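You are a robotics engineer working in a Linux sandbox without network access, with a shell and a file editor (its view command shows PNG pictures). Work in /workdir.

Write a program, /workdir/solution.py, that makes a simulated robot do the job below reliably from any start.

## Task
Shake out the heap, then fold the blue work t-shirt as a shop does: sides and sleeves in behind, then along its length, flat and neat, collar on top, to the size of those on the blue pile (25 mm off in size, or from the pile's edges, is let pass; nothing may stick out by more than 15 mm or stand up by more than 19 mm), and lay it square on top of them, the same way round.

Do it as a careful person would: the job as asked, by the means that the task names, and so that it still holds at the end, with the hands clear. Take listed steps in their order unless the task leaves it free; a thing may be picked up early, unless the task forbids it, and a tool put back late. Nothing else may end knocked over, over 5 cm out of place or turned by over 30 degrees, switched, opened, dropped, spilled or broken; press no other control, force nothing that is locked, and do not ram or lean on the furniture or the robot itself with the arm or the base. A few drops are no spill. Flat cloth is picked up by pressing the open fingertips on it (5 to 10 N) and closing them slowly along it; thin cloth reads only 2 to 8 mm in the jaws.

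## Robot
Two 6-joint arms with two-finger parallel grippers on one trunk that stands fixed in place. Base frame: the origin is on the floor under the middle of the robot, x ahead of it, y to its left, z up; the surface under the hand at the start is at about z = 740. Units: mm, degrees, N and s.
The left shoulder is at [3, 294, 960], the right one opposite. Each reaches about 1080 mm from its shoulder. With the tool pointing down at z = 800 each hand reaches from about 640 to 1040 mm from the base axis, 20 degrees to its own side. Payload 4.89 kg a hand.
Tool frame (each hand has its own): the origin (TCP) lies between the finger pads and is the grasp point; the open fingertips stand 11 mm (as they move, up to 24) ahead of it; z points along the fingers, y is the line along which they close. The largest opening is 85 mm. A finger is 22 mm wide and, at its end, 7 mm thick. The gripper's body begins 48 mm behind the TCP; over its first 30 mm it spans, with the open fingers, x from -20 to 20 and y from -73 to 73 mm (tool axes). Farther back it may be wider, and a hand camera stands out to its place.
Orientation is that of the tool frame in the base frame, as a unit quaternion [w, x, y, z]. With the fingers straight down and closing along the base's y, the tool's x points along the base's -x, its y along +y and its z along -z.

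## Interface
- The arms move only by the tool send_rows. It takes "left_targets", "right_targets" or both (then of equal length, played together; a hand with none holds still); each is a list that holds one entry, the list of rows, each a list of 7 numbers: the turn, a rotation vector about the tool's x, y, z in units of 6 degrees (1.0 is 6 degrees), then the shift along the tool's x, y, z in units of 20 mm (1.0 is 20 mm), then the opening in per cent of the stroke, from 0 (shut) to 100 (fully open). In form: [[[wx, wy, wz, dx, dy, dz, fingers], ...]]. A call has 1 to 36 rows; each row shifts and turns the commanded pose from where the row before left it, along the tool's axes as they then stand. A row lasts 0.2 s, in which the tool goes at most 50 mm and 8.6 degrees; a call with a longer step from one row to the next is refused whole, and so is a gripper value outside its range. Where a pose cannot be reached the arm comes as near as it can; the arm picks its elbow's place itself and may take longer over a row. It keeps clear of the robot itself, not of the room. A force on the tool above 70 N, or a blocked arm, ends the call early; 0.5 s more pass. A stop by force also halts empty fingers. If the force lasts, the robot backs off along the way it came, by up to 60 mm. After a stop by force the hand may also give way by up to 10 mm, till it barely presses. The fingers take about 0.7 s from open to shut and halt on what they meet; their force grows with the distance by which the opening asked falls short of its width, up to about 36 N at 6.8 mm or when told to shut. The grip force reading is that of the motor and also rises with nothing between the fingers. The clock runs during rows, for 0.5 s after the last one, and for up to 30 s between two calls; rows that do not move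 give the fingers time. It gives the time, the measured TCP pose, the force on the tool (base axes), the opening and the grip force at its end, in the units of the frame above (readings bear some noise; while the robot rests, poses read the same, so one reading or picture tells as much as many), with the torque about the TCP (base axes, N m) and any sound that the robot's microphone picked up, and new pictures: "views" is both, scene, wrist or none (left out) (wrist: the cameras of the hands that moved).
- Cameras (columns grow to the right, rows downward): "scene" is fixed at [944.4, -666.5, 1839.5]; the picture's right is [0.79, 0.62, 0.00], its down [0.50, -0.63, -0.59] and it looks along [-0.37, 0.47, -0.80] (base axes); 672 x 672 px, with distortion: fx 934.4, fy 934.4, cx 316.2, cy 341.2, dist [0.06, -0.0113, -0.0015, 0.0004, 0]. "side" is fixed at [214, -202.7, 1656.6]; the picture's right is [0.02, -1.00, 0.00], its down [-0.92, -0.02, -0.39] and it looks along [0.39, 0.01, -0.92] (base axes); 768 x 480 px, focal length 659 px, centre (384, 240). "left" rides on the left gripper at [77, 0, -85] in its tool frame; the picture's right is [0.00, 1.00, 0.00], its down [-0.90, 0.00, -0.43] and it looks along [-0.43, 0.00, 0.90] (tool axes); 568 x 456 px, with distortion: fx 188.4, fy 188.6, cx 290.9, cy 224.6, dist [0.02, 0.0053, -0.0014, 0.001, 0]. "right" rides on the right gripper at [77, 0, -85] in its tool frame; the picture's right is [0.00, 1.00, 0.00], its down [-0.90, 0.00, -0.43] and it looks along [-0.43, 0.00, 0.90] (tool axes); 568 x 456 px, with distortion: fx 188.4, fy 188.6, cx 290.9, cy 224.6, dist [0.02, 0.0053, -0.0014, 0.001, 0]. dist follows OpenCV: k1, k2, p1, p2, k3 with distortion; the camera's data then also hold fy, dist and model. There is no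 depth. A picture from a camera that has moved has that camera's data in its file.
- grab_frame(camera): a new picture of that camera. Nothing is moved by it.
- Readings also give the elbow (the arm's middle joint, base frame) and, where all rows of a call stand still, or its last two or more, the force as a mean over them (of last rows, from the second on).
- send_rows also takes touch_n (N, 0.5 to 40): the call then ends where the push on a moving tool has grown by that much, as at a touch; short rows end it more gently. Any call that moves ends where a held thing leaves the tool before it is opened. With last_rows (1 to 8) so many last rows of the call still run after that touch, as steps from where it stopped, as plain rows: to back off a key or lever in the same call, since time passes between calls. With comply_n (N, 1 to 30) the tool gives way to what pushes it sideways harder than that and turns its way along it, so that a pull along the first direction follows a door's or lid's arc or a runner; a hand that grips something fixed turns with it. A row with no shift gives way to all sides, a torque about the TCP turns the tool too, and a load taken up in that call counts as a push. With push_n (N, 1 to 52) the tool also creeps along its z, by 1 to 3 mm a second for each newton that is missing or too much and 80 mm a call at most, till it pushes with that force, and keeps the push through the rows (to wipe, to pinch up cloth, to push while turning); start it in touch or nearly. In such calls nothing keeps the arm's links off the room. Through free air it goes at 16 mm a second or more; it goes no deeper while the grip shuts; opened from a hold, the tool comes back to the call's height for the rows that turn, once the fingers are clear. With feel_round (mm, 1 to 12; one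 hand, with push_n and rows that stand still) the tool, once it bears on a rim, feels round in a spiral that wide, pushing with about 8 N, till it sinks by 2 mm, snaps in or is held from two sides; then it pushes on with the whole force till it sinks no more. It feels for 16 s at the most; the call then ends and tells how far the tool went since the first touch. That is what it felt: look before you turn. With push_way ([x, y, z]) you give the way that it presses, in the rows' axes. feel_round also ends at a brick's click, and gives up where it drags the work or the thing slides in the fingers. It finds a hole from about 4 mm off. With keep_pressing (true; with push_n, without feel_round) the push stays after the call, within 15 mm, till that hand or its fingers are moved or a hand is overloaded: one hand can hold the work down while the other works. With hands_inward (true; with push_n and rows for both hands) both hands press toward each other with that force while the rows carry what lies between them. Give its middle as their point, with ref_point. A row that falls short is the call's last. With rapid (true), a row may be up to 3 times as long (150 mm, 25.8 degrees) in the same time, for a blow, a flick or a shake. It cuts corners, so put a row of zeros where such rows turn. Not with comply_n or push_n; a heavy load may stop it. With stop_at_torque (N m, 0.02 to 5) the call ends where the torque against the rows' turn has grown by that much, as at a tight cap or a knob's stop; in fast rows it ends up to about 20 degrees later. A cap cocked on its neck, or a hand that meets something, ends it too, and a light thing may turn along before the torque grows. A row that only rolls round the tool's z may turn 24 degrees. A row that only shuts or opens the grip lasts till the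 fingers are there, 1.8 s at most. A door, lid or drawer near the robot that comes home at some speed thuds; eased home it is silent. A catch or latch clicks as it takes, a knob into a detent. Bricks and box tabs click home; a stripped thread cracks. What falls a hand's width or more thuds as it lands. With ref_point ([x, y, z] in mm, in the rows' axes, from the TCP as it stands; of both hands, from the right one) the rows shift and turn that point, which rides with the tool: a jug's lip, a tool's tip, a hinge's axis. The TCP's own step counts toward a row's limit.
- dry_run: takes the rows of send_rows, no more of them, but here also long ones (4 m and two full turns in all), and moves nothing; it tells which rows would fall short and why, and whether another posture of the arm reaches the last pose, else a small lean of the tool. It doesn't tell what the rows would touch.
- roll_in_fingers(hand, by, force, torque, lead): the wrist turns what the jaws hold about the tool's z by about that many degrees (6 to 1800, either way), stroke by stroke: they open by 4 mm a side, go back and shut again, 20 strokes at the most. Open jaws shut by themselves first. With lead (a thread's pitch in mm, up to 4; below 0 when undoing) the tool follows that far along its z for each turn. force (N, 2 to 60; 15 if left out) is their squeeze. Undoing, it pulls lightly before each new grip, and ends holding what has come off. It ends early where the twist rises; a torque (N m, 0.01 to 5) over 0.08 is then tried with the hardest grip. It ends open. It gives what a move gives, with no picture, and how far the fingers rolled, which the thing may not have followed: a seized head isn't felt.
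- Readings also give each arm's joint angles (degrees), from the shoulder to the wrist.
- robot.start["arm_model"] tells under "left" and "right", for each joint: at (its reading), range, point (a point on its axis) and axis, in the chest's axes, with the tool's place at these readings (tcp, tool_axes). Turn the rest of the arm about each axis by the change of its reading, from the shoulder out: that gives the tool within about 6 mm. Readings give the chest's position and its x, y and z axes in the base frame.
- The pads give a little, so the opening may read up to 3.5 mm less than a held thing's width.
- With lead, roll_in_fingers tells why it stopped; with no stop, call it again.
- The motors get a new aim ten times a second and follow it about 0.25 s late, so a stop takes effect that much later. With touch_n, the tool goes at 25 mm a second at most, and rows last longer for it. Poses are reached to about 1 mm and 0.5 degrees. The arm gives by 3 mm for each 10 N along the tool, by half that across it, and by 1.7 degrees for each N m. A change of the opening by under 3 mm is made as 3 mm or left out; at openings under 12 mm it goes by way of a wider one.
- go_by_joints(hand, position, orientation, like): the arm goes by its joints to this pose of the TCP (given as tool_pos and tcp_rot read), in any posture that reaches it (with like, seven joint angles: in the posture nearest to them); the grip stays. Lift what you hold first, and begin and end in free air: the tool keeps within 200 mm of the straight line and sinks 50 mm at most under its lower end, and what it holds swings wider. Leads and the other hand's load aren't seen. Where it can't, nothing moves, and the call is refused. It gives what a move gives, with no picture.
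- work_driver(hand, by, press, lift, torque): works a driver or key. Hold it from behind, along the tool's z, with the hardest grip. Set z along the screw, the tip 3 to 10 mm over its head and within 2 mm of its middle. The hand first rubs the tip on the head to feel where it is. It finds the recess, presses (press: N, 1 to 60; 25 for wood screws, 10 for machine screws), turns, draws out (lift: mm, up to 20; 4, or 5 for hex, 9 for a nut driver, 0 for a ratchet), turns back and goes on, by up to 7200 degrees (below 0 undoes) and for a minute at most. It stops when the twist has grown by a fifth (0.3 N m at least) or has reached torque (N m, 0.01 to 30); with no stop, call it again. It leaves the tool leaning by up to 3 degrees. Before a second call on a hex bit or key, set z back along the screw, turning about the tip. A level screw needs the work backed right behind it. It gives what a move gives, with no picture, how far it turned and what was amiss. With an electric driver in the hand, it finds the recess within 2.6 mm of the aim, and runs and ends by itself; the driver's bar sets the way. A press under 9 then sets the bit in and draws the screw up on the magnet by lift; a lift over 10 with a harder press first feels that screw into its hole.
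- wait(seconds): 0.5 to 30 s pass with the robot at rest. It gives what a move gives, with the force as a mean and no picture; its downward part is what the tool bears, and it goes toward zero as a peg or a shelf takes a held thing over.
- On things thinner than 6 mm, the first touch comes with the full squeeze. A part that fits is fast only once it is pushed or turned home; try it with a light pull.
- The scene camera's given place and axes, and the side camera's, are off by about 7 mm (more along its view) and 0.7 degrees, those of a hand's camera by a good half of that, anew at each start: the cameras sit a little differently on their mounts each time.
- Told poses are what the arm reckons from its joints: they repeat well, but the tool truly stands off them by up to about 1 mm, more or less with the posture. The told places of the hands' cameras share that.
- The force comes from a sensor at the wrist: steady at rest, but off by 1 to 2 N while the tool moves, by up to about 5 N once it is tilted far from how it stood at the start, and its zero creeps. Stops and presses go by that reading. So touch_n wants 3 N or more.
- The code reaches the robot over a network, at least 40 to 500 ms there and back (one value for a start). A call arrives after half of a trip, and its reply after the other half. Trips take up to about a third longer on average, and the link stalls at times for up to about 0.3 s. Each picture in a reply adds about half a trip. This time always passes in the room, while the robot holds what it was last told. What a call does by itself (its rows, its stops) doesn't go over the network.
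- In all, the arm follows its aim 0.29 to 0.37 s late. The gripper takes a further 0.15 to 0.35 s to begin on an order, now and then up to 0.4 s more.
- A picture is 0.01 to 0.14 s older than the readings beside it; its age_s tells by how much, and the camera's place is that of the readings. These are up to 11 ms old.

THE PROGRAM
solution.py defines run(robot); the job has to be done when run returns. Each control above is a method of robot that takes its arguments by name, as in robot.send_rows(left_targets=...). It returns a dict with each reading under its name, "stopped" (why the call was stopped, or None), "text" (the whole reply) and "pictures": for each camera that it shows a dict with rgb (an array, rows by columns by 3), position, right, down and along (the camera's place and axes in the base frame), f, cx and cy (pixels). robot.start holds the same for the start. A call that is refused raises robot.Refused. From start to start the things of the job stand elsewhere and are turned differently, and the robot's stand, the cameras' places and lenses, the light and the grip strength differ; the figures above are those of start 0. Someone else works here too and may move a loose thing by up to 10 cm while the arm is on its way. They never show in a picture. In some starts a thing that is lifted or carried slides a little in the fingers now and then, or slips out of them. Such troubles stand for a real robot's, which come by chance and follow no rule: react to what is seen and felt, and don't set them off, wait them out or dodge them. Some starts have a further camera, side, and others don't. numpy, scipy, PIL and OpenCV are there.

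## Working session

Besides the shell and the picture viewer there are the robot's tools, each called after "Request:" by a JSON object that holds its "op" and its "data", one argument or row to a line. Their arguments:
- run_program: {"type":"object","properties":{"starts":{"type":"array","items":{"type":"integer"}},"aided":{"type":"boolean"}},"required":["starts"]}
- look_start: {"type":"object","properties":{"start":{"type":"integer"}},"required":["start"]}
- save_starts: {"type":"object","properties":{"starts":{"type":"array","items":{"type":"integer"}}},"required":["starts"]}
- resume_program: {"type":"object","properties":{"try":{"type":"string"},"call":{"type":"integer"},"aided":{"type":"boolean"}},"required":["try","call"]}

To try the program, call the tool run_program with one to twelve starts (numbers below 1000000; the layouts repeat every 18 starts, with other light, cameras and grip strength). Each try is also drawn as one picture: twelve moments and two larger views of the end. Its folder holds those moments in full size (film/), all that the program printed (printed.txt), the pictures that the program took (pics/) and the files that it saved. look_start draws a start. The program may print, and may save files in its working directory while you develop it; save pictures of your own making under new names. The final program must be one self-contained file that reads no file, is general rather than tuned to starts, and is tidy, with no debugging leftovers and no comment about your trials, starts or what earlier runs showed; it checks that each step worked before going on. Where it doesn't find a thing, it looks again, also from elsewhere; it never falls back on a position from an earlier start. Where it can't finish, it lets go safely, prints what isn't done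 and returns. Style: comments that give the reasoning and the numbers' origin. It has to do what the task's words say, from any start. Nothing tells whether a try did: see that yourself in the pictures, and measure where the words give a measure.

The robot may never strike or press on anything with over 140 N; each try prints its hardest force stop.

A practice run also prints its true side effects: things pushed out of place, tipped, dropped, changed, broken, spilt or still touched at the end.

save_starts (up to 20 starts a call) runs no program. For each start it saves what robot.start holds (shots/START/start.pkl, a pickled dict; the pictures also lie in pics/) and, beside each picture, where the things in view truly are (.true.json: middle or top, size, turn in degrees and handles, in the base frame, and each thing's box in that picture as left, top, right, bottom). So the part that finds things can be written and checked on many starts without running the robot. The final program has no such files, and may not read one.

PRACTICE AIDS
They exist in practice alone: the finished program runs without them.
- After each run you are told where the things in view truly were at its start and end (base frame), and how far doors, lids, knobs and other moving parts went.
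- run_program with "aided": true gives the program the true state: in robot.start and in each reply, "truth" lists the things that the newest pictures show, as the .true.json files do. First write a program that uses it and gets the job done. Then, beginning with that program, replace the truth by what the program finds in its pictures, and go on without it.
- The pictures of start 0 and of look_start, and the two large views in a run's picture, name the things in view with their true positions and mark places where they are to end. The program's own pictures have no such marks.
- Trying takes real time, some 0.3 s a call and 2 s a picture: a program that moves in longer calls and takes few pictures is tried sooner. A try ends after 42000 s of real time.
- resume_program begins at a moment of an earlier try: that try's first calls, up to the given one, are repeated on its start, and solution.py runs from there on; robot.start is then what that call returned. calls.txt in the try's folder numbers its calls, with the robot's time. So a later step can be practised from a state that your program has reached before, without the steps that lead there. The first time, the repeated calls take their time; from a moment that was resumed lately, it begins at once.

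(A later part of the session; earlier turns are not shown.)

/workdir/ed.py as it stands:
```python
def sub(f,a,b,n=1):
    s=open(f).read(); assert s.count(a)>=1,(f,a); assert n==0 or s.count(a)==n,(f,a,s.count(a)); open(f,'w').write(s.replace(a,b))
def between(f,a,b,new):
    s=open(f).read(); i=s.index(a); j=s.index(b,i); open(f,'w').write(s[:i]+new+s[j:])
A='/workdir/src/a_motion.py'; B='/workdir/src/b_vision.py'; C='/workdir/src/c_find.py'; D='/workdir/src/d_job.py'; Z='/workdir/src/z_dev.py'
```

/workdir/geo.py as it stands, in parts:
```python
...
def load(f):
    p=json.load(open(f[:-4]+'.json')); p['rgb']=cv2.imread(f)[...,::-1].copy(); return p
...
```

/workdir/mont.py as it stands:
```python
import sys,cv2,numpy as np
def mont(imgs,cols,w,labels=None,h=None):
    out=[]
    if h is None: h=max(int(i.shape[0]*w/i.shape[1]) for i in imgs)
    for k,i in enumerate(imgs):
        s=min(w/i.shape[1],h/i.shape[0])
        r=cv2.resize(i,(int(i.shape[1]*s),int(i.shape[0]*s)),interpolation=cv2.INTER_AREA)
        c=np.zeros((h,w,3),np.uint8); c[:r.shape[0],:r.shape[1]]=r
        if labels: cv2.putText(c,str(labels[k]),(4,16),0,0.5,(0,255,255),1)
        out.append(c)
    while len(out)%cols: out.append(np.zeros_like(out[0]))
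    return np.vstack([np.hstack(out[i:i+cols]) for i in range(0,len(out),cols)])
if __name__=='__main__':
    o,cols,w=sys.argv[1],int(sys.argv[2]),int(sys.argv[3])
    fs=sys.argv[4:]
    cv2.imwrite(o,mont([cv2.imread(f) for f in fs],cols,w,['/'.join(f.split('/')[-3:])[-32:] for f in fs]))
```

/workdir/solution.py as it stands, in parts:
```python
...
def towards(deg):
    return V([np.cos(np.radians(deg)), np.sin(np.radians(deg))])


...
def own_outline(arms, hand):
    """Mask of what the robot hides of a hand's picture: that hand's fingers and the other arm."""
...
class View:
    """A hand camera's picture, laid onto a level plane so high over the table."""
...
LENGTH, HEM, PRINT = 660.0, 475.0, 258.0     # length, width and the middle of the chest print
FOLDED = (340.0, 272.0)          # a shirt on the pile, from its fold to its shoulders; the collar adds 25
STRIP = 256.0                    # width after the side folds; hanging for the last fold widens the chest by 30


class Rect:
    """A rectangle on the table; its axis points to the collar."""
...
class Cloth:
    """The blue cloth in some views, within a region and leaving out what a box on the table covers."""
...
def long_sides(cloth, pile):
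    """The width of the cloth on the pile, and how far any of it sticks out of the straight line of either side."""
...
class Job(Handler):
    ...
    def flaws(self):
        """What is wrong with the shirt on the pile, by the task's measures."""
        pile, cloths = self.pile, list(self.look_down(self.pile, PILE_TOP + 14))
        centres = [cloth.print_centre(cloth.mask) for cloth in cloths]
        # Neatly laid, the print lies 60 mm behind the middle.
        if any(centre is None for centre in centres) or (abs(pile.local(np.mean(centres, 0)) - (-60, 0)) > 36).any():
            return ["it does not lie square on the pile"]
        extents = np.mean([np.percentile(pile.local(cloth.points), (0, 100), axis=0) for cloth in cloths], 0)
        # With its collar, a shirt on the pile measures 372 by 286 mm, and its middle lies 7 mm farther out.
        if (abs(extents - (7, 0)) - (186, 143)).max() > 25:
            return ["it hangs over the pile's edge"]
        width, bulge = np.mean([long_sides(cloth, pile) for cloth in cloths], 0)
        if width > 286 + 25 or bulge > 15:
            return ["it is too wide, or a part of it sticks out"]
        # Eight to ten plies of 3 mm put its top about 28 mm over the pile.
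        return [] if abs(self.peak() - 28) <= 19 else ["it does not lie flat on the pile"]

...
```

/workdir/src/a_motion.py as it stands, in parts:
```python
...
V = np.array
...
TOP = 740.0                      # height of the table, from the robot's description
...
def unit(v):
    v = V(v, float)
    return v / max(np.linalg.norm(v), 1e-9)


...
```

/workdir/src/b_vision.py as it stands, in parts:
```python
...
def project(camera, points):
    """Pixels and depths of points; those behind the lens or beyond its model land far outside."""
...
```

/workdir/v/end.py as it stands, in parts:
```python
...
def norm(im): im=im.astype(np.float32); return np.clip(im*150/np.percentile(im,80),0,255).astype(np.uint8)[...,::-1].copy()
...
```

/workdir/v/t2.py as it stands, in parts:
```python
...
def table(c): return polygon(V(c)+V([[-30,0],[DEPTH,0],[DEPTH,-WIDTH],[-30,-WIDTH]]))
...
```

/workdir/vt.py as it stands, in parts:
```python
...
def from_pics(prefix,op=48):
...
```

View /workdir/v/e.png

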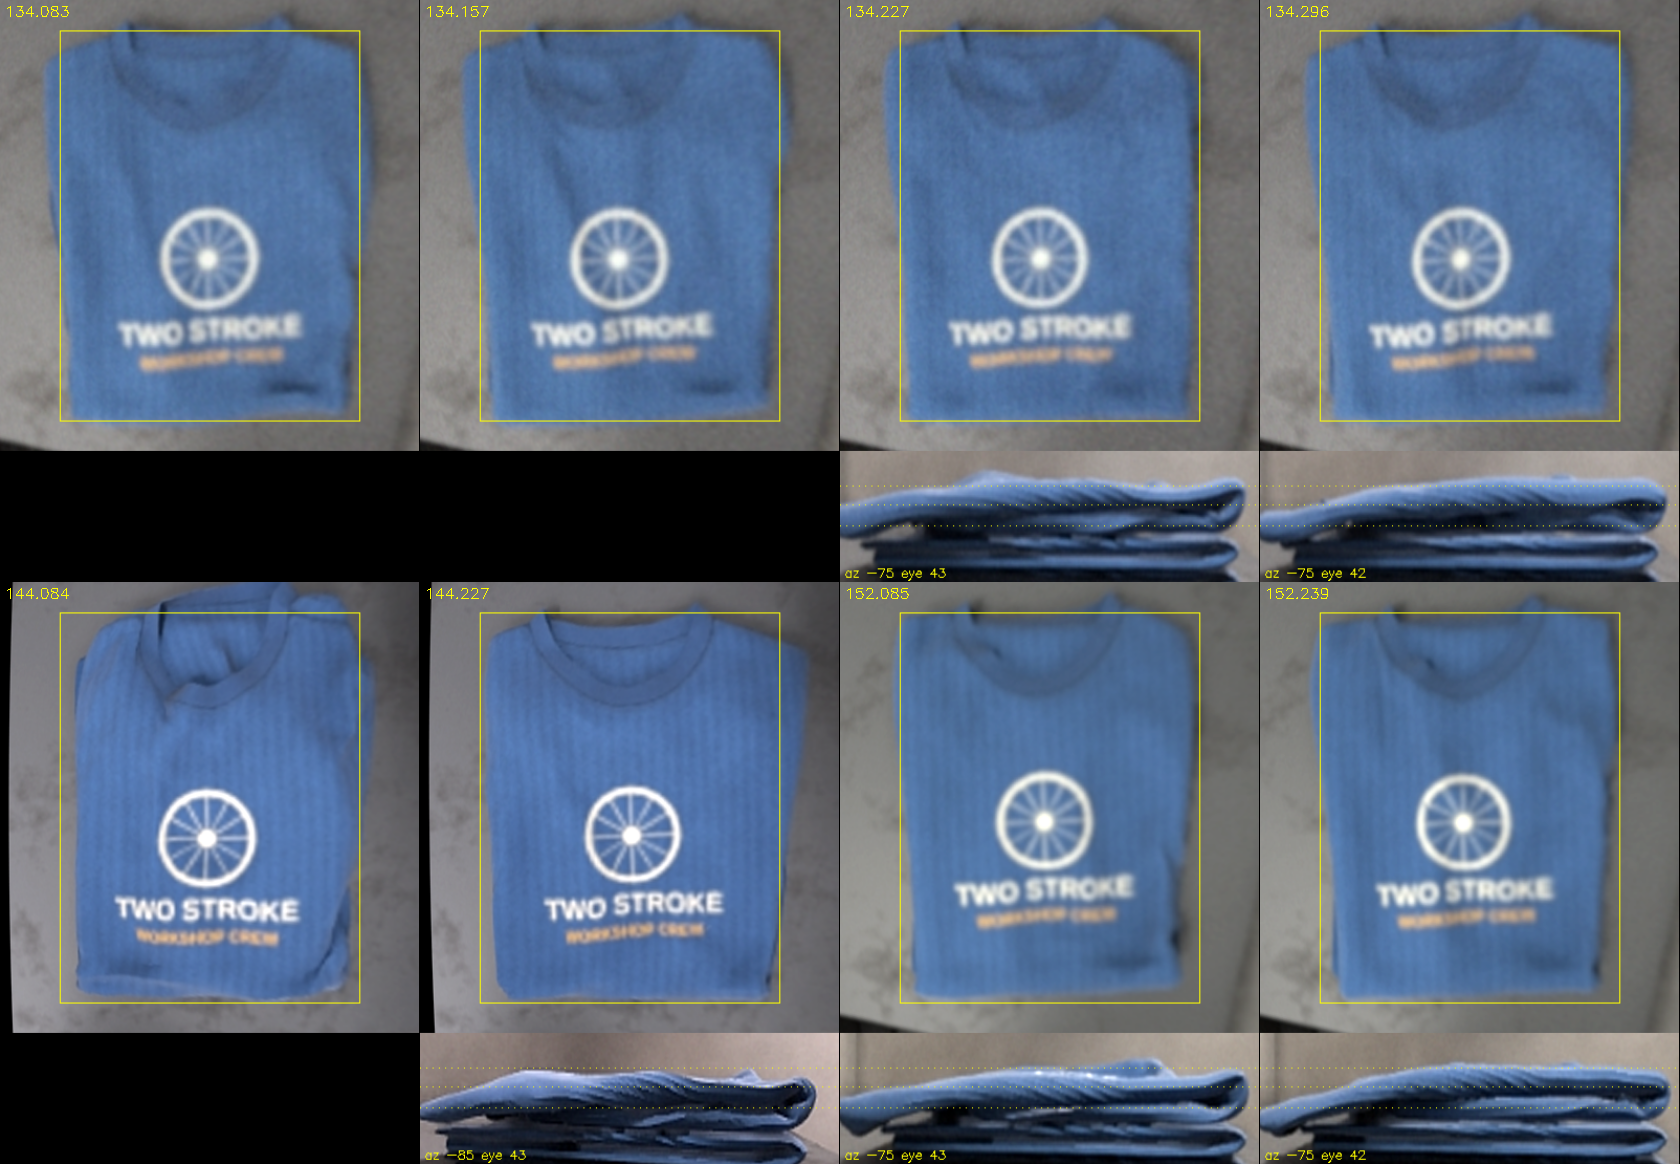

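```bash
cd /workdir; python - <<'E'
import json,glob
for i in (0,8,9):
    print(i,json.dumps(json.load(open(f'shots/{i}/pics/000_right.true.json')))[:1500])
E
python v/fin.py 041,042,043 | awk '{split($1,a,"."); for(i=1;i<=NF;i++) if($i=="peak") p=$(i+1); for(i=1;i<=NF;i++) if($i=="width") w=$(i+1); print a[1]%18, $1, w, p}' | sort -n | awk '{s[$1]=s[$1]"  "$2":"$3"/"$4} END{for(i=0;i<18;i++) print i, s[i]}'
```

```text
0 {"time_s": 0.0, "things": [{"name": "blue work t-shirt", "centre": [522.0, -169.0, 780.0], "corners": [[603.0, -97.0, 741.0], [446.0, -57.0, 754.0], [389.0, -234.0, 750.0], [570.0, -290.0, 755.0]], "top_z": 877.0, "own_corners": [[414.0, -121.0, 742.0], [540.0, -155.0, 741.0], [390.0, -234.0, 741.0], [477.0, -79.0, 741.0]], "lies_open": 0.13, "neck": [639.0, -238.0, 745.0], "box": [371, -30, 581, 179]}, {"name": "folded blue work t-shirt", "centre": [537.0, -450.0, 769.0], "size": [286.0, 372.0, 20.0], "yaw": -95.0, "tilt": 0, "foot_top_z": [760.0, 779.0], "box": [195, -13, 397, 214]}, {"name": "folded blue work t-shirt", "centre": [541.0, -464.0, 749.0], "size": [286.0, 372.0, 20.0], "yaw": -98.0, "tilt": 0, "foot_top_z": [736.0, 762.0], "box": [208, 136, 212, 183]}]}
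8 {"time_s": 0.0, "things": [{"name": "blue work t-shirt", "centre": [689.0, 22.0, 780.0], "corners": [[775.0, 89.0, 741.0], [620.0, 139.0, 754.0], [552.0, -33.0, 750.0], [728.0, -102.0, 755.0]], "top_z": 877.0, "own_corners": [[584.0, 78.0, 742.0], [707.0, 35.0, 742.0], [553.0, -34.0, 741.0], [650.0, 115.0, 741.0]], "lies_open": 0.13, "neck": [801.0, -55.0, 745.0], "box": [350, 150, 485, 275]}, {"name": "folded blue work t-shirt", "centre": [590.0, -349.0, 769.0], "size": [286.0, 372.0, 20.0], "yaw": -77.0, "tilt": 0, "foot_top_z": [760.0, 779.0], "box": [116, 42, 319, 258]}, {"name": "folded blue work t-shirt", "centre": [594.0, -350.0, 749.0], "size": [286.0, 372.0, 20.0], "yaw": -80.0, "tilt": 0, "foot_top_z": [736.0, 762.0], "box": [123, 55, 285, 90]}]}
9 {"time_s": 0.0, "things": [{"name": "blue work t-shirt", "centre": [551.0, -104.0, 780.0], "corners": [[673.0, -163.0, 742.0], [619.0, -20.0, 741.0], [457.0, -6.0, 754.0], [430.0, -189.0, 750.0]], "top_z": 877.0, "own_corners": [[436.0, -74.0, 742.0], [565.0, -88.0, 741.0], [431.0, -190.0, 741.0], [491.0, -23.0, 741.0]], "lies_open": 0.13, "neck": [677.0, -154.0, 745.0], "box": [340, 113, 454, 234]}, {"name": "folded blue work t-shirt", "centre": [523.0, -349.0, 769.0], "size": [286.0, 372.0, 20.0], "yaw": -87.0, "tilt": 0, "foot_top_z": [760.0, 779.0], "box": [192, 64, 346, 244]}, {"name": "folded blue work t-shirt", "centre": [528.0, -354.0, 749.0], "size": [286.0, 372.0, 20.0], "yaw": -89.0, "tilt": 0, "foot_top_z": [736.0, 762.0], "box": [197, 66, 268, 227]}]}
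0   108.049:434/None  108.066:436/None  108.082:444/None  108.096:288/37.0  108.102:289/36.0  108.110:293/41.0  108.154:444/None  144.084:284/None  144.227:305/37.0
1   109.084:303/39.0  109.090:304/39.0  109.098:291/65.0  127.087:303/45.0  127.173:303/None  127.298:304/44.0  145.072:303/39.0
2   128.084:295/39.0
3   111.148:299/34.0  111.154:304/32.0  111.160:304/32.0  147.072:305/37.0
4   112.070:290/39.0  130.071:288/44.0
5   113.072:295/41.0  113.080:301/52.0  113.087:296/53.0  149.072:294/33.0
6   114.085:296/35.0  114.092:298/35.0  114.100:310/60.0  132.085:308/36.0  150.085:300/37.0
7   115.092:297/106.0  115.100:295/106.0  133.085:290/40.0  151.097:305/40.0
8   134.083:309/None  134.157:309/None  134.227:300/52.0  134.296:309/50.0  152.085:286/48.0  152.239:291/45.0
9   117.071:296/34.0  117.078:294/38.0  117.085:293/38.0  153.072:285/44.0
10   118.085:283/45.0  118.093:296/44.0  118.099:294/50.0
11   137.085:288/35.0
12   138.085:294/43.0
13   139.084:300/35.0
14   140.072:292/45.0  140.130:525/None  140.154:292/42.0  158.084:309/37.0
15   123.083:298/37.0  123.089:297/37.0  123.096:297/37.0  159.085:300/38.0
16   142.085:295/42.0
17   125.084:289/None  125.091:289/39.0  125.100:289/None  125.109:300/None  143.048:502/None  143.098:503/None  143.163:493/None  143.225:500/None  143.275:507/None  143.306:506/None  143.347:482/None  143.377:507/None  143.408:500/None  143.475:303/None  161.083:294/38.0
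```

```bash
cd /workdir; ls runs/043_start152 runs/043_start152/film | head -40; ls runs/043_start152/pics | grep -c true; for d in runs/03[4-9]_start* runs/04[01]_start*; do s=${d##*start}; t=$(awk '/truth/{t=$NF} /^FLAWS/{printf "%s/%s ", t, $NF; exit}' $d/log.txt 2>/dev/null); [ -n "$t" ] && echo "$((s%18)) ${d:5:3}_$s:$t"; done | sort -n | awk '{s[$1]=s[$1]" "$2} END{for(i=0;i<18;i++) print i, s[i]}'
```

```text
runs/043_start152:
calls.txt
film
film.png
pics
printed.txt
solution.py

runs/043_start152/film:
00_0s.png
01_27s.png
02_68s.png
03_97s.png
04_130s.png
05_166s.png
06_257s.png
07_323s.png
08_410s.png
09_512s.png
10_713s.png
11_821s.png
0
0  038_72:77.0/35.0 041_108:74.0/37.0
1  039_73:79.0/38.0 041_109:79.0/39.0
2  038_74:79.0/39.0 039_92:72.0/34.0
3  038_75:79.0/44.0 039_93:77.0/41.0 041_111:77.0/34.0
4  039_94:84.0/46.0 041_112:83.0/39.0
5  038_77:81.0/45.0 041_113:78.0/41.0
6  039_96:77.0/33.0 041_114:76.0/35.0
7  038_61:76.0/40.0 039_97:84.0/48.0 041_115:132.0/106.0
8 
9  039_99:75.0/38.0 041_117:73.0/34.0
10  039_100:76.0/37.0 041_118:82.0/45.0
11  039_83:80.0/40.0
12  038_84:146.0/123.0 039_84:77.0/36.0
13  038_85:80.0/42.0
14  038_86:79.0/45.0
15  038_87:77.0/38.0 039_105:78.0/34.0 041_123:77.0/37.0
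16  038_88:79.0/36.0
17  039_107:81.0/44.0 041_125:85.0/38.0
```

```bash
cd /workdir; python - <<'E'
import cv2
from mont import mont
cv2.imwrite('v/a.png',mont([cv2.imread(f'start0/pics/000_{c}.png') for c in ('scene','side')]+[cv2.imread('runs/043_start152/film/11_821s.png')],3,640))
E
cat v/end.py | head -40
```

```text
# usage: end.py runs [starts]  -> v/e.png (top view in the pile's true frame + two silhouettes with height lines at 20 and 38 over the pile)
import sys,os; sys.path.insert(0,'/workdir')
from vt import *
from v.t2 import PIL
def norm(im): im=im.astype(np.float32); return np.clip(im*150/np.percentile(im,80),0,255).astype(np.uint8)[...,::-1].copy()
def ortho(cam,c,yaw,h,s=1.0,L=215,W=200):
    ax=towards(yaw); u,w=np.mgrid[L:-L:-1/s,W:-W:-1/s]
    P=np.dstack([c[0]+u*ax[0]-w*ax[1],c[1]+u*ax[1]+w*ax[0],np.full(u.shape,TOP+h)])
    return cv2.remap(cam['rgb'],project(cam,P)[0].astype(np.float32),None,cv2.INTER_CUBIC)
def elev(cam,c,W=260):
    d=unit(V(c[:2])-V(cam['position'][:2])); z,w=np.mgrid[110:-15:-1.,W:-W:-2*W/400]
    P=np.dstack([c[0]-w*d[1],c[1]+w*d[0],TOP+z]); im=norm(cv2.remap(cam['rgb'],project(cam,P)[0].astype(np.float32),None,cv2.INTER_CUBIC))
    for h in (39,59,77): im[110-h,::6]=(0,255,255)
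    cv2.putText(im,f"az {heading(d):.0f} eye {cam['position'][2]-779:.0f}",(4,120),0,.4,(0,255,255)); return im
if __name__=='__main__':
  ims=[];lab=[]
  for d in sorted(sum([glob.glob(f'/workdir/runs/{r}_start*') for r in sys.argv[1].split(',')],[]),key=lambda d:(d.split('/')[-1][:3],int(d.split('start')[1]))):
    st=int(d.split('start')[1])
    if sys.argv[2:] and str(st) not in sys.argv[2:]: continue
    for f in sorted(glob.glob(d+'/state*_end.pkl'))[:int(os.environ.get('N',9))]:
      last,corner,pile=pickle.load(open(f,'rb')); p=PIL[st%18]
      im=norm(ortho(last['pictures']['right'],p,p[2]+90,58))
      cv2.rectangle(im,(200-143,215-186),(200+143,215+186),(0,255,255),1)
      col=[im]
      for n in ('side','diag'):
        g=f.replace('_end','_'+n)
        if os.path.exists(g): r=pickle.load(open(g,'rb'))[0]; col.append(elev(r['pictures'][r.get('hand','right')],p))
      ims.append(np.vstack(col)); lab.append(d.split('/')[-1]+' '+(open(d+'/variant.py').readline().strip()[:30] if os.path.exists(d+'/variant.py') else ''))
      for o in last.get('truth') or []:
        if o['name']=='blue work t-shirt':
            R_=Rect(p[:2],towards(p[2]+90),1,1); L=lambda q: np.round(np.append(R_.local(V(q[:2])),q[2]-779)).astype(int).tolist()
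            print(d.split('/')[-1],'top',o['top_z']-779,'mid',L(o['centre']),'neck',L(o['neck']),'corners',[L(q) for q in o['corners']],'own',[L(q) for q in o['own_corners']])
  cv2.imwrite('/workdir/v/e.png',mont(ims,min(len(ims),3 if len(ims)<7 else 4),400,lab))
```

View /workdir/v/a.png

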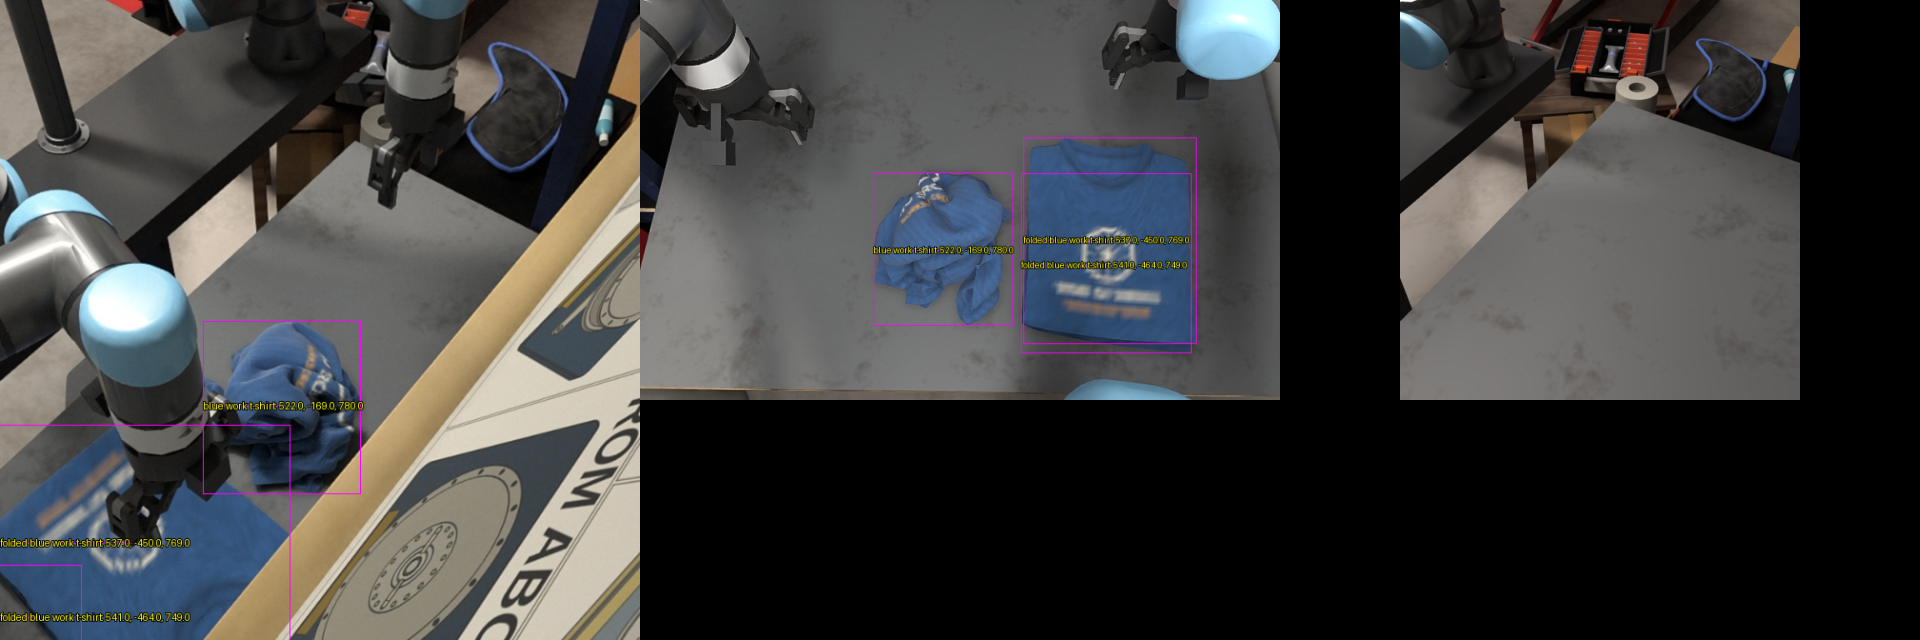

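```bash
cd /workdir; for d in runs/03[89]_start* runs/041_start*; do awk -v n=${d:5} '/truth/{t=$NF} /^===== fold_sides/{a=t} /^===== fold_length/{b=t} /^FLAWS/{printf "%s %d %d %d | ", substr(n,10), a, b, t-39; exit}' $d/log.txt 2>/dev/null; done; echo; grep -B6 -m1 '^===== flaws' runs/041_start117/log.txt | cut -c1-200; grep -B3 -m1 '^===== fold_length' runs/041_start117/log.txt | cut -c1-200;  grep -B3 -m1 '^===== fold_sides' runs/041_start117/log.txt | cut -c1-200; ls v; ls runs/041_start117
```

```text
61 37 29 37 | 72 43 46 38 | 74 42 29 40 | 75 34 23 40 | 77 35 32 42 | 84 40 31 107 | 85 34 24 41 | 86 41 34 40 | 87 39 36 38 | 88 40 29 40 | 100 30 25 37 | 105 33 49 39 | 107 36 40 42 | 73 34 26 40 | 83 39 24 41 | 84 26 28 38 | 92 28 26 33 | 93 32 24 38 | 94 33 40 45 | 96 41 31 38 | 97 40 34 45 | 99 46 25 36 | 108 46 50 35 | 109 37 31 40 | 111 40 30 38 | 112 40 25 44 | 113 40 31 39 | 114 36 26 37 | 115 48 35 93 | 117 47 34 34 | 118 37 29 43 | 123 40 34 38 | 125 43 45 46 | 
  -- rows 15 {'room': 124, 'limits': 91, 'arms': 65} lean {'left': 10, 'right': 10} cpu 0.3
     real 4 clock 183.4  
      left [ 220.9 -248.8  525.2] err [ 1.9  1.2 -0.8] F [0.2, -0.5, -0.5] w 49.9 0.0
      right [ 220.7 -829.5  525.7] err [ 1.7  0.5 -0.3] F [-0.2, -0.7, -0.4] w 49.9 0.0
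      truth [[319, -695, 43], [326, -842, 51], [327, -825, 47], [318, -767, 57]] neck [ 417. -751.   41.] open 0.31 top 73.0
OVERVIEW nothing loose 0.0
===== flaws
      right [ 218.1 -831.3  526. ] err [-0.9 -1.3 -0. ] F [0.3, -0.7, -0.8] w 50.4 0.2
      truth [[132, -649, 2], [225, -644, 5], [115, -128, 1], [247, -124, 8]] neck [182.  16.   2.] open 0.51 top 34.0
OVERVIEW 6 corner [276. 434.] pile [ 515.3 -352.2] 2.1 339 268 area 163480.0 hem None ('strip', array([ 187.3, -312.1]), 89.9, 268)
===== fold_length 12:25:44
      right [ 220.7 -830.4  525.6] err [ 1.7 -0.4 -0.4] F [0.0, -0.5, -0.9] w 49.9 0.0
      truth [[626, -699, 6], [705, -237, 8], [221, -117, 2], [145, -602, 1]] neck [  22. -334.    2.] open 0.91 top 47.0
OVERVIEW 5 corner [276. 434.] pile [ 515.3 -352.2] 2.1 339 268 area 308288.0 hem [array([976., 194.]), array([ 898., -256.])] ('body', array([ 349.5, -398.5]), 167.9, 477)
===== fold_sides 12:17:44
a.png
b.png
c.png
chk.py
col.py
col2.py
col3.py
d154.py
diag.py
e.png
end.py
fg.py
fin.py
fl.py
fs.py
hang.py
hemchk.py
hemset.py
hemtune.py
lat.py
lat2.py
len.py
m.png
m1.png
m2.png
marg.py
mid.py
mv.py
o.png
o.py
o1.png
o2.png
ov.py
p.png
peek.py
pile.py
pre.py
prof.py
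rec.py
scene.png
side.png
sil.py
st80.py
st96.py
strip.py
t1.py
t10.py
t2.py
t3.py
t4.py
t5.py
t9.py
zones.py
calls.txt
film
film.png
log.txt
look01_over.png
look02_loose.png
look03_loose.png
look04_over.png
look05_over.png
look06_over.png
look10_over.png
look11_loose.png
look12_loose.png
look13_loose.png
look14_over.png
pics
printed.txt
solution.py
state01_hover.pkl
state01_over.pkl
state02_hover.pkl
state02_loose.pkl
state03_loose.pkl
state04_hover.pkl
state04_over.pkl
state05_hover.pkl
state05_over.pkl
state06_hover.pkl
state06_over.pkl
state07_end.pkl
state07_end2.pkl
state07_side.pkl
state08_end.pkl
state08_end2.pkl
state08_side.pkl
state09_end.pkl
state09_end2.pkl
state09_side.pkl
state10_hover.pkl
state10_over.pkl
state11_hover.pkl
state11_loose.pkl
state12_hover.pkl
state12_loose.pkl
state13_loose.pkl
state14_over.pkl
```

```bash
cd /workdir; cat v/zones.py; cat src/variants.py; cat > v/sides.py <<'E'
import sys,os; sys.path.insert(0,'/workdir')
from vt import *
from v.t2 import PIL
from v.end import norm
ims=[];lab=[]
for d in sorted(sum([glob.glob(f'/workdir/runs/{r}_start*') for r in sys.argv[1].split(',')],[])):
    st=int(d.split('start')[1]); c=V(PIL[st%18][:2],float)+(V([-41,-8]) if st%18==7 else 0)
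    for f in sorted(glob.glob(d+'/pics/*_[lr]*t.json')):
        if json.load(open(f))['position'][2]<840:
            cam=geo.load(f[:-4]+'png'); u=unit(c-cam['position'][:2]); z,w=np.mgrid[95:-50:-.6,250:-250:-.8]
            im=norm(cv2.remap(cam['rgb'],project(cam,np.dstack([c[0]-w*u[1],c[1]+w*u[0],TOP+z]))[0].astype(np.float32),None,cv2.INTER_CUBIC))
            im=(255*(im/255.)**.65).astype(np.uint8)
            for h in (69,79): im[int((95-h)/.6),::8]=(0,255,255)
            ims.append(im); lab.append(st)
cv2.imwrite('v/a.png',mont(ims[:15],3,625,lab))
E
python v/sides.py 043
```

```text
import sys; sys.path.insert(0,'/workdir')
from dev import *
import json
for i in range(18):
    t=json.load(open(f'/workdir/shots/{i}/pics/000_side.true.json'))['things'] if os.path.exists(f'/workdir/shots/{i}/pics/000_side.true.json') else json.load(open(f'/workdir/shots/{i}/pics/000_scene.true.json'))['things']
    p=[o for o in t if o['name'].startswith('folded')]
    s=[o for o in t if o['name'].startswith('blue work')]
    print(i,TABLES.get(i),[{k:v for k,v in o.items() if k in('middle','center','centre','yaw','turn','yaw_deg')} for o in p][:1] , s[0].get('own_corners') if s else None)
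print(p[0]); print(s[0])
for c in ((380,543),(272,343),(180,552)):
  for h in HANDS:
    print(c,h)
    for x in range(750,-1,-75):
        row=''
        for y in range(0,-1101,-50):
            best='  .'
            for l in (0,12,24,36):
                az=np.arange(-180,180,20.)
                ax=posture(0*az,l+0*az,az)
                b,r,m=arm_shape(h,V([c[0]+x,c[1]+y,765.]),ax)
                ok=(room_gap(b,r,c)>15)&(m>15)
                if ok.any(): best='%3d'%l; break
            row+=best
        print('%4d'%x,row)
ROUNDS = 8; REDO = 0
def top(job): return round([o for o in job.arms.last['truth'] if o['name'] == 'blue work t-shirt'][0]['top_z'] - 779)
def pat(job, kind):
    p = job.pile; ax = posture(heading(p.axis)); legs = []
    def w(al, sd, h, op, step): return dict(right=dict(p=at(p.point(al, sd), PILE_TOP + h - HOLD + finger_reach(op)), axes=ax, open=op), step=step)
    for sd in (75, -75):
        if kind == 0: legs += [w(-100, sd, 70, 70, 46), w(-100, sd, 16, 70, 20), dict(rows=1), w(-100, sd, 70, 70, 30)]
        if kind == 1: legs += [w(-150, sd, 70, 70, 46), w(-150, sd, 16, 70, 20), w(-168, sd, 16, 70, 9), w(-175, sd, 70, 70, 30)]
        if kind == 2: legs += [w(-40, sd, 70, 70, 46), w(-50, sd, 25, 70, 20), w(-185, sd, 25, 70, 20), w(-185, sd, 70, 70, 30)]
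    log('===== pat', kind); job.go(*legs)
def experiment(job):
    job.work()
    if not job.covered: return
    t = [top(job)]
    for kind in [(0, 2), (1, 0), (2, 1)][start // 2 % 3]:
        pat(job, kind); job.flaws(); t.append((kind, top(job)))
    print(t)
    job.take_off(0); job.next_step(job.overview(), False); print('hem', find_hem(job.overview()) is not None)
```

View /workdir/v/a.png

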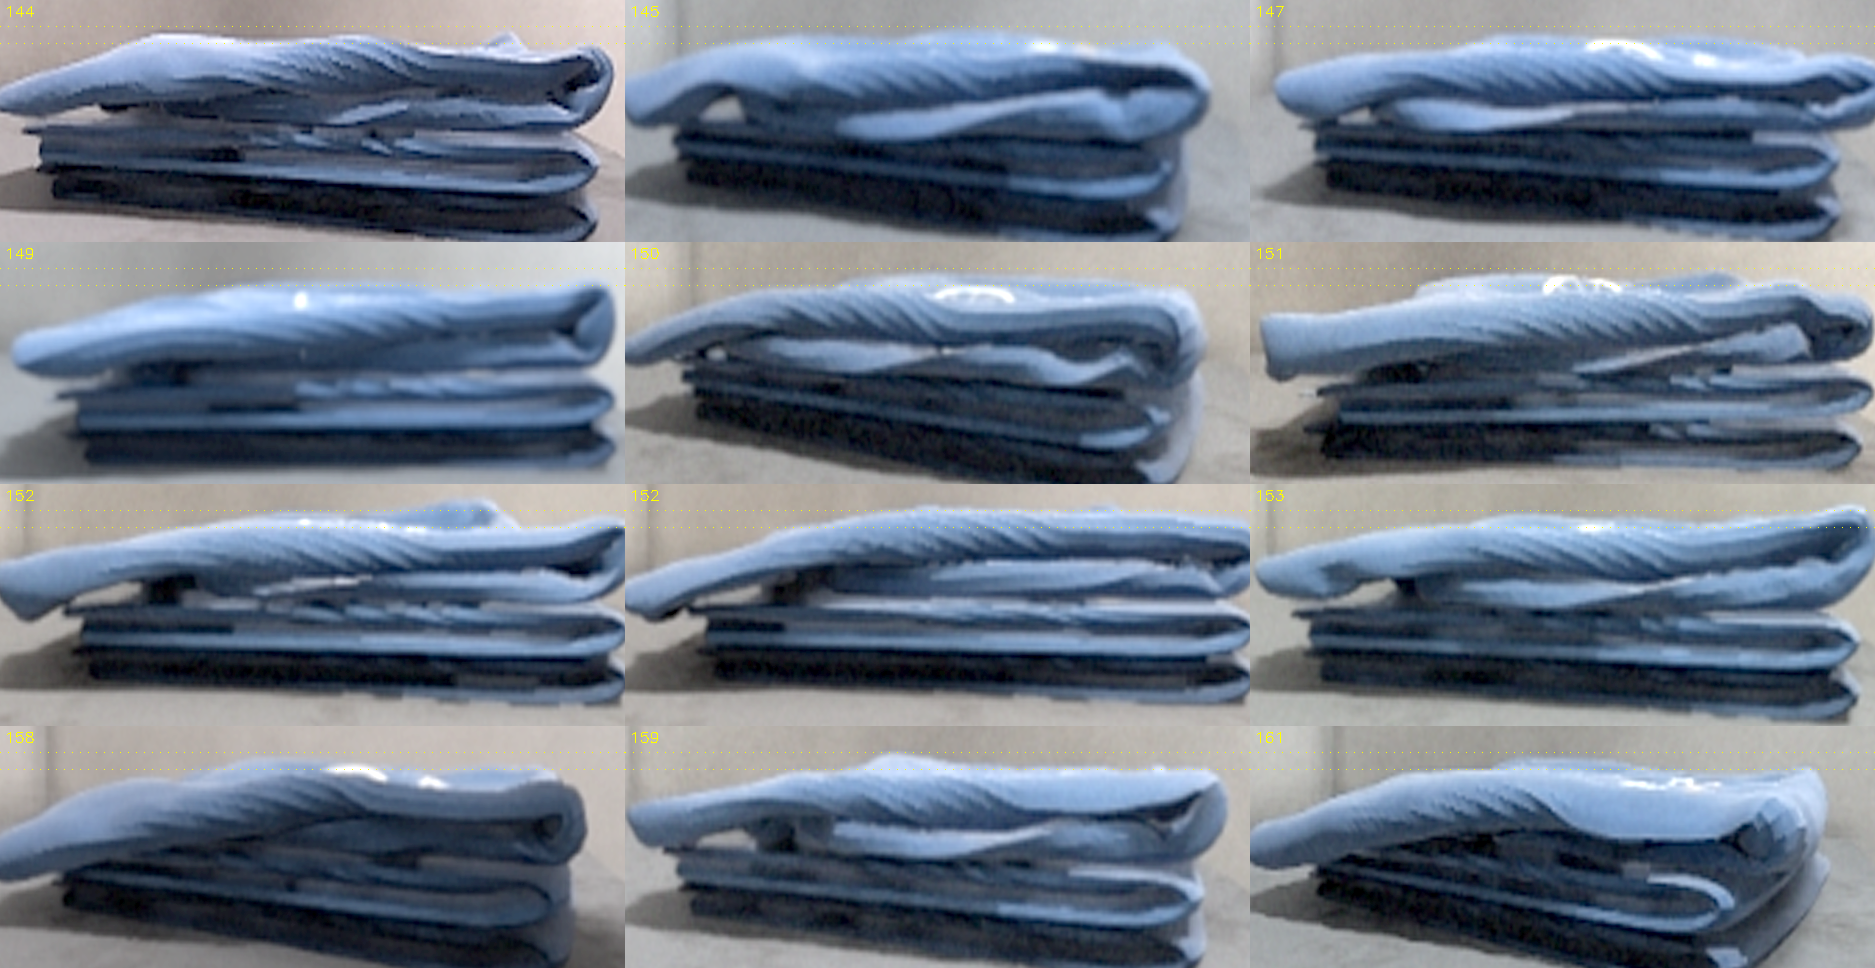

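```bash
cd /workdir; python - <<'E'
from ed import *
between(D,"        # With its collar, a shirt on the pile measures","        # Eight to ten plies",'''        # The collar puts the middle of the pile's whole outline 7 mm farther out.
        if (abs(extents - (7, 0)) - OUTLINE / 2).max() > 25:
            return ["it hangs over the pile's edge"]
        width, bulge = np.mean([long_sides(cloth, pile) for cloth in cloths], 0)
        if abs((np.ptp(extents[:, 0]), width) - OUTLINE).max() > 25:
            return ["it is not of the pile's size"]
        if bulge > 15:
            return ["a part of it sticks out"]
''')
sub(C,'''FOLDED = (340.0, 272.0)          # a shirt on the pile, from its fold to its shoulders; the collar adds 25
''','''FOLDED = (340.0, 272.0)          # a shirt on the pile, from its fold to its shoulders
OUTLINE = V([372.0, 286.0])      # the same over all, with its collar and at its widest
''')
E
echo "" > src/variants.py; python build.py final; python -m pyflakes solution.py 2>&1 | head; python -c "import ast;ast.parse(open('solution.py').read())"; grep -n "def flaws" -A22 solution.py; cp -r src src_044; cat > v/flchk.py <<'E'
import sys,os; sys.path.insert(0,'/workdir')
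import vt, solution as S, numpy as np
from v.t2 import PIL,TAB,table
for name,n in (('043_start145',72),('043_start144',84),('043_start158',84),('043_start153',72)):
    st=int(name[9:]); p=PIL[st%18]; j=S.Job.__new__(S.Job); j.pile=S.Rect(np.array(p[:2])-7*S.towards(p[2]+90),S.towards(p[2]+90),340,272)
    ns=[k for k in range(n,n+4) if os.path.exists(f'runs/{name}/pics/{k:03d}_right.png')][:2]
    def ld(pile,h):
        for k in ns:
            A=vt.from_pics(f'{name}/pics/{k:03d}',85); yield S.Cloth([S.View(A.last['pictures']['right'],S.own_outline(A,'right'),h)],table(TAB[st%18]))
    j.look_down=ld; j.peak=lambda:38; print(name,j.flaws())
E
python v/flchk.py
```

```text
python3.13: No module named pyflakes
1134:    def flaws(self):
1135-        """What is wrong with the shirt on the pile, by the task's measures."""
1136-        pile, cloths = self.pile, list(self.look_down(self.pile, PILE_TOP + 14))
1137-        centres = [cloth.print_centre(cloth.mask) for cloth in cloths]
1138-        # Neatly laid, the print lies 60 mm behind the middle.
1139-        if any(centre is None for centre in centres) or (abs(pile.local(np.mean(centres, 0)) - (-60, 0)) > 36).any():
1140-            return ["it does not lie square on the pile"]
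1141-        extents = np.mean([np.percentile(pile.local(cloth.points), (0, 100), axis=0) for cloth in cloths], 0)
1142-        # The collar puts the middle of the pile's whole outline 7 mm farther out.
1143-        if (abs(extents - (7, 0)) - OUTLINE / 2).max() > 25:
1144-            return ["it hangs over the pile's edge"]
1145-        width, bulge = np.mean([long_sides(cloth, pile) for cloth in cloths], 0)
1146-        if abs((np.ptp(extents[:, 0]), width) - OUTLINE).max() > 25:
1147-            return ["it is not of the pile's size"]
1148-        if bulge > 15:
1149-            return ["a part of it sticks out"]
1150-        # Eight to ten plies of 3 mm put its top about 28 mm over the pile.
1151-        return [] if abs(self.peak() - 28) <= 19 else ["it does not lie flat on the pile"]
1152-
1153-    def take_off(self, misses):
1154-        """Takes the shirt back by a corner of its fold; a sleeve then hangs lowest and is the end to begin with."""
1155-        point = self.pile.point(-135 + 50 * misses, 90 - 30 * misses)
1156-        self.pinch(dict(right=point), dict(right=heading(self.pile.axis) - 90), PILE_TOP + 22, turns=(0, 45, 90))
043_start145 []
043_start144 ["it hangs over the pile's edge"]
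043_start158 []
043_start153 []
```

Request:
{"op": "run_program", "data": {
  "starts": [154,162,164,166,169,170,172,173,174,175,178,179]
}}

```text
start 154: the program ran to its end; ended at 293 s after 77 calls; force stops 0; side effects: none; picture: runs/048_start154/film.png
truly, at the start (base frame, mm): blue work t-shirt middle [624.0, 47.0, 780.0], its own corners (two of the hem, then the upper outer ends) [[508.0, 72.0, 742.0], [638.0, 64.0, 742.0], [508.0, -44.0, 741.0], [561.0, 126.0, 741.0]], the middle of its top edge [753.0, 4.0, 745.0], 13% lying open; folded blue work t-shirt middle [578.0, -330.0, 769.0], turned -80.0 degrees; folded blue work t-shirt middle [583.0, -329.0, 749.0], turned -82.0 degrees
truly, at the end (base frame, mm): blue work t-shirt middle [566.0, -337.0, 792.0], its own corners (two of the hem, then the upper outer ends) [[660.0, -256.0, 792.0], [688.0, -374.0, 784.0], [656.0, -315.0, 791.0], [680.0, -355.0, 795.0]], the middle of its top edge [766.0, -308.0, 780.0], 30% lying open
Trying again: the cloth slipped out of the right hand.
The shirt lies folded on the pile.

start 162: the program ran to its end; ended at 234 s after 61 calls; force stops 0; side effects: none; picture: runs/048_start162/film.png
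truly, at the start (base frame, mm): blue work t-shirt middle [522.0, -169.0, 780.0], its own corners (two of the hem, then the upper outer ends) [[414.0, -121.0, 742.0], [540.0, -155.0, 741.0], [390.0, -234.0, 741.0], [477.0, -79.0, 741.0]], the middle of its top edge [639.0, -238.0, 745.0], 13% lying open; folded blue work t-shirt middle [537.0, -449.0, 769.0], turned -95.0 degrees; folded blue work t-shirt middle [541.0, -464.0, 749.0], turned -98.0 degrees
truly, at the end (base frame, mm): blue work t-shirt middle [526.0, -444.0, 791.0], its own corners (two of the hem, then the upper outer ends) [[656.0, -404.0, 790.0], [634.0, -534.0, 784.0], [636.0, -442.0, 787.0], [616.0, -492.0, 791.0]], the middle of its top edge [728.0, -434.0, 781.0], 31% lying open
The shirt lies folded on the pile.

start 164: the program ran to its end; ended at 651 s after 168 calls; force stops 0; side effects: none; picture: runs/048_start164/film.png
truly, at the start (base frame, mm): blue work t-shirt middle [492.0, 78.0, 780.0], its own corners (two of the hem, then the upper outer ends) [[373.0, 85.0, 742.0], [503.0, 97.0, 742.0], [391.0, -29.0, 741.0], [418.0, 146.0, 741.0]], the middle of its top edge [625.0, 54.0, 745.0], 13% lying open; folded blue work t-shirt middle [409.0, -303.0, 769.0], turned -94.0 degrees; folded blue work t-shirt middle [414.0, -316.0, 749.0], turned -96.0 degrees
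truly, at the end (base frame, mm): blue work t-shirt middle [391.0, -296.0, 792.0], its own corners (two of the hem, then the upper outer ends) [[503.0, -243.0, 784.0], [494.0, -372.0, 788.0], [473.0, -306.0, 791.0], [492.0, -347.0, 799.0]], the middle of its top edge [592.0, -297.0, 781.0], 31% lying open
Folding it anew: it does not lie flat on the pile.
The shirt lies folded on the pile.

start 166: the program ran to its end; ended at 419 s after 105 calls; force stops 0; side effects: none; picture: runs/048_start166/film.png
truly, at the start (base frame, mm): blue work t-shirt middle [540.0, -84.0, 780.0], its own corners (two of the hem, then the upper outer ends) [[421.0, -80.0, 742.0], [550.0, -64.0, 741.0], [442.0, -194.0, 741.0], [463.0, -18.0, 741.0]], the middle of its top edge [674.0, -103.0, 745.0], 13% lying open; folded blue work t-shirt middle [496.0, -375.0, 769.0], turned -90.0 degrees; folded blue work t-shirt middle [502.0, -384.0, 749.0], turned -93.0 degrees
truly, at the end (base frame, mm): blue work t-shirt middle [475.0, -381.0, 791.0], its own corners (two of the hem, then the upper outer ends) [[584.0, -321.0, 789.0], [579.0, -447.0, 784.0], [585.0, -391.0, 780.0], [586.0, -415.0, 793.0]], the middle of its top edge [676.0, -376.0, 781.0], 31% lying open
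Folding it anew: it is not of the pile's size.
The shirt lies folded on the pile.

start 169: the program ran to its end; ended at 300 s after 72 calls; force stops 0; side effects: none; picture: runs/048_start169/film.png
truly, at the start (base frame, mm): blue work t-shirt middle [612.0, -193.0, 780.0], its own corners (two of the hem, then the upper outer ends) [[494.0, -180.0, 742.0], [624.0, -175.0, 742.0], [506.0, -295.0, 741.0], [541.0, -121.0, 741.0]], the middle of its top edge [745.0, -223.0, 745.0], 13% lying open; folded blue work t-shirt middle [541.0, -549.0, 769.0], turned -102.0 degrees; folded blue work t-shirt middle [542.0, -555.0, 749.0], turned -105.0 degrees
truly, at the end (base frame, mm): blue work t-shirt middle [495.0, -574.0, 792.0], its own corners (two of the hem, then the upper outer ends) [[600.0, -510.0, 792.0], [605.0, -643.0, 786.0], [623.0, -587.0, 780.0], [598.0, -574.0, 791.0]], the middle of its top edge [691.0, -558.0, 770.0], 31% lying open
The shirt lies folded on the pile.

start 170: the program ran to its end; ended at 235 s after 61 calls; force stops 0; side effects: none; picture: runs/048_start170/film.png
truly, at the start (base frame, mm): blue work t-shirt middle [689.0, 22.0, 780.0], its own corners (two of the hem, then the upper outer ends) [[584.0, 78.0, 742.0], [707.0, 35.0, 742.0], [553.0, -34.0, 741.0], [650.0, 115.0, 741.0]], the middle of its top edge [801.0, -55.0, 745.0], 13% lying open; folded blue work t-shirt middle [590.0, -349.0, 769.0], turned -77.0 degrees; folded blue work t-shirt middle [594.0, -350.0, 749.0], turned -80.0 degrees
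truly, at the end (base frame, mm): blue work t-shirt middle [580.0, -349.0, 792.0], its own corners (two of the hem, then the upper outer ends) [[666.0, -269.0, 786.0], [692.0, -393.0, 783.0], [674.0, -372.0, 787.0], [695.0, -364.0, 791.0]], the middle of its top edge [775.0, -292.0, 767.0], 31% lying open
The shirt lies folded on the pile.

start 172: the program ran to its end; ended at 236 s after 61 calls; force stops 0; side effects: none; picture: runs/048_start172/film.png
truly, at the start (base frame, mm): blue work t-shirt middle [624.0, 47.0, 780.0], its own corners (two of the hem, then the upper outer ends) [[508.0, 72.0, 742.0], [638.0, 64.0, 742.0], [508.0, -44.0, 741.0], [561.0, 126.0, 741.0]], the middle of its top edge [753.0, 4.0, 745.0], 13% lying open; folded blue work t-shirt middle [578.0, -330.0, 769.0], turned -80.0 degrees; folded blue work t-shirt middle [583.0, -329.0, 749.0], turned -82.0 degrees
truly, at the end (base frame, mm): blue work t-shirt middle [564.0, -334.0, 793.0], its own corners (two of the hem, then the upper outer ends) [[652.0, -248.0, 787.0], [688.0, -369.0, 785.0], [658.0, -322.0, 783.0], [670.0, -302.0, 804.0]], the middle of its top edge [746.0, -287.0, 781.0], 30% lying open
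The shirt lies folded on the pile.

start 173: the program ran to its end; ended at 220 s after 52 calls; force stops 0; side effects: none; picture: runs/048_start173/film.png
truly, at the start (base frame, mm): blue work t-shirt middle [454.0, -151.0, 780.0], its own corners (two of the hem, then the upper outer ends) [[335.0, -158.0, 742.0], [463.0, -131.0, 742.0], [366.0, -269.0, 741.0], [372.0, -92.0, 741.0]], the middle of its top edge [589.0, -159.0, 745.0], 13% lying open; folded blue work t-shirt middle [439.0, -493.0, 769.0], turned -89.0 degrees; folded blue work t-shirt middle [445.0, -500.0, 749.0], turned -92.0 degrees
truly, at the end (base frame, mm): blue work t-shirt middle [425.0, -492.0, 793.0], its own corners (two of the hem, then the upper outer ends) [[546.0, -419.0, 784.0], [541.0, -568.0, 788.0], [517.0, -496.0, 784.0], [522.0, -514.0, 797.0]], the middle of its top edge [612.0, -485.0, 781.0], 29% lying open
The shirt lies folded on the pile.

start 174: the program ran to its end; ended at 238 s after 61 calls; force stops 0; side effects: none; picture: runs/048_start174/film.png
truly, at the start (base frame, mm): blue work t-shirt middle [471.0, -233.0, 780.0], its own corners (two of the hem, then the upper outer ends) [[359.0, -273.0, 742.0], [474.0, -211.0, 742.0], [420.0, -371.0, 741.0], [376.0, -199.0, 741.0]], the middle of its top edge [603.0, -203.0, 745.0], 13% lying open; folded blue work t-shirt middle [446.0, -572.0, 769.0], turned -87.0 degrees; folded blue work t-shirt middle [451.0, -578.0, 749.0], turned -90.0 degrees
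truly, at the end (base frame, mm): blue work t-shirt middle [429.0, -583.0, 793.0], its own corners (two of the hem, then the upper outer ends) [[547.0, -539.0, 783.0], [539.0, -657.0, 787.0], [520.0, -577.0, 791.0], [507.0, -629.0, 799.0]], the middle of its top edge [625.0, -574.0, 781.0], 29% lying open
The shirt lies folded on the pile.

start 175: the program ran to its end; ended at 238 s after 61 calls; force stops 0; side effects: none; picture: runs/048_start175/film.png
truly, at the start (base frame, mm): blue work t-shirt middle [669.0, 26.0, 780.0], its own corners (two of the hem, then the upper outer ends) [[552.0, 49.0, 742.0], [683.0, 44.0, 742.0], [555.0, -67.0, 741.0], [604.0, 104.0, 741.0]], the middle of its top edge [798.0, -15.0, 745.0], 13% lying open; folded blue work t-shirt middle [577.0, -324.0, 769.0], turned -83.0 degrees; folded blue work t-shirt middle [581.0, -325.0, 749.0], turned -86.0 degrees
truly, at the end (base frame, mm): blue work t-shirt middle [565.0, -326.0, 792.0], its own corners (two of the hem, then the upper outer ends) [[667.0, -249.0, 784.0], [676.0, -372.0, 796.0], [665.0, -340.0, 789.0], [681.0, -353.0, 798.0]], the middle of its top edge [766.0, -298.0, 774.0], 30% lying open
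The shirt lies folded on the pile.

start 178: the program ran to its end; ended at 243 s after 61 calls; force stops 0; side effects: none; picture: runs/048_start178/film.png
truly, at the start (base frame, mm): blue work t-shirt middle [489.0, -77.0, 780.0], its own corners (two of the hem, then the upper outer ends) [[373.0, -47.0, 742.0], [503.0, -60.0, 742.0], [369.0, -163.0, 741.0], [428.0, 4.0, 741.0]], the middle of its top edge [615.0, -125.0, 745.0], 13% lying open; folded blue work t-shirt middle [465.0, -510.0, 769.0], turned -86.0 degrees; folded blue work t-shirt middle [470.0, -514.0, 749.0], turned -89.0 degrees
truly, at the end (base frame, mm): blue work t-shirt middle [457.0, -512.0, 793.0], its own corners (two of the hem, then the upper outer ends) [[568.0, -460.0, 785.0], [556.0, -557.0, 785.0], [561.0, -514.0, 781.0], [563.0, -536.0, 798.0]], the middle of its top edge [653.0, -477.0, 776.0], 30% lying open
The shirt lies folded on the pile.

start 179: the program ran to its end; ended at 245 s after 61 calls; force stops 0; side effects: none; picture: runs/048_start179/film.png
truly, at the start (base frame, mm): blue work t-shirt middle [664.0, 1.0, 780.0], its own corners (two of the hem, then the upper outer ends) [[557.0, 53.0, 742.0], [681.0, 14.0, 742.0], [529.0, -59.0, 741.0], [621.0, 93.0, 741.0]], the middle of its top edge [778.0, -72.0, 745.0], 13% lying open; folded blue work t-shirt middle [627.0, -258.0, 769.0], turned -99.0 degrees; folded blue work t-shirt middle [630.0, -268.0, 749.0], turned -102.0 degrees
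truly, at the end (base frame, mm): blue work t-shirt middle [614.0, -259.0, 792.0], its own corners (two of the hem, then the upper outer ends) [[728.0, -201.0, 796.0], [709.0, -335.0, 786.0], [725.0, -262.0, 784.0], [714.0, -319.0, 796.0]], the middle of its top edge [813.0, -290.0, 779.0], 32% lying open
The shirt lies folded on the pile.
```

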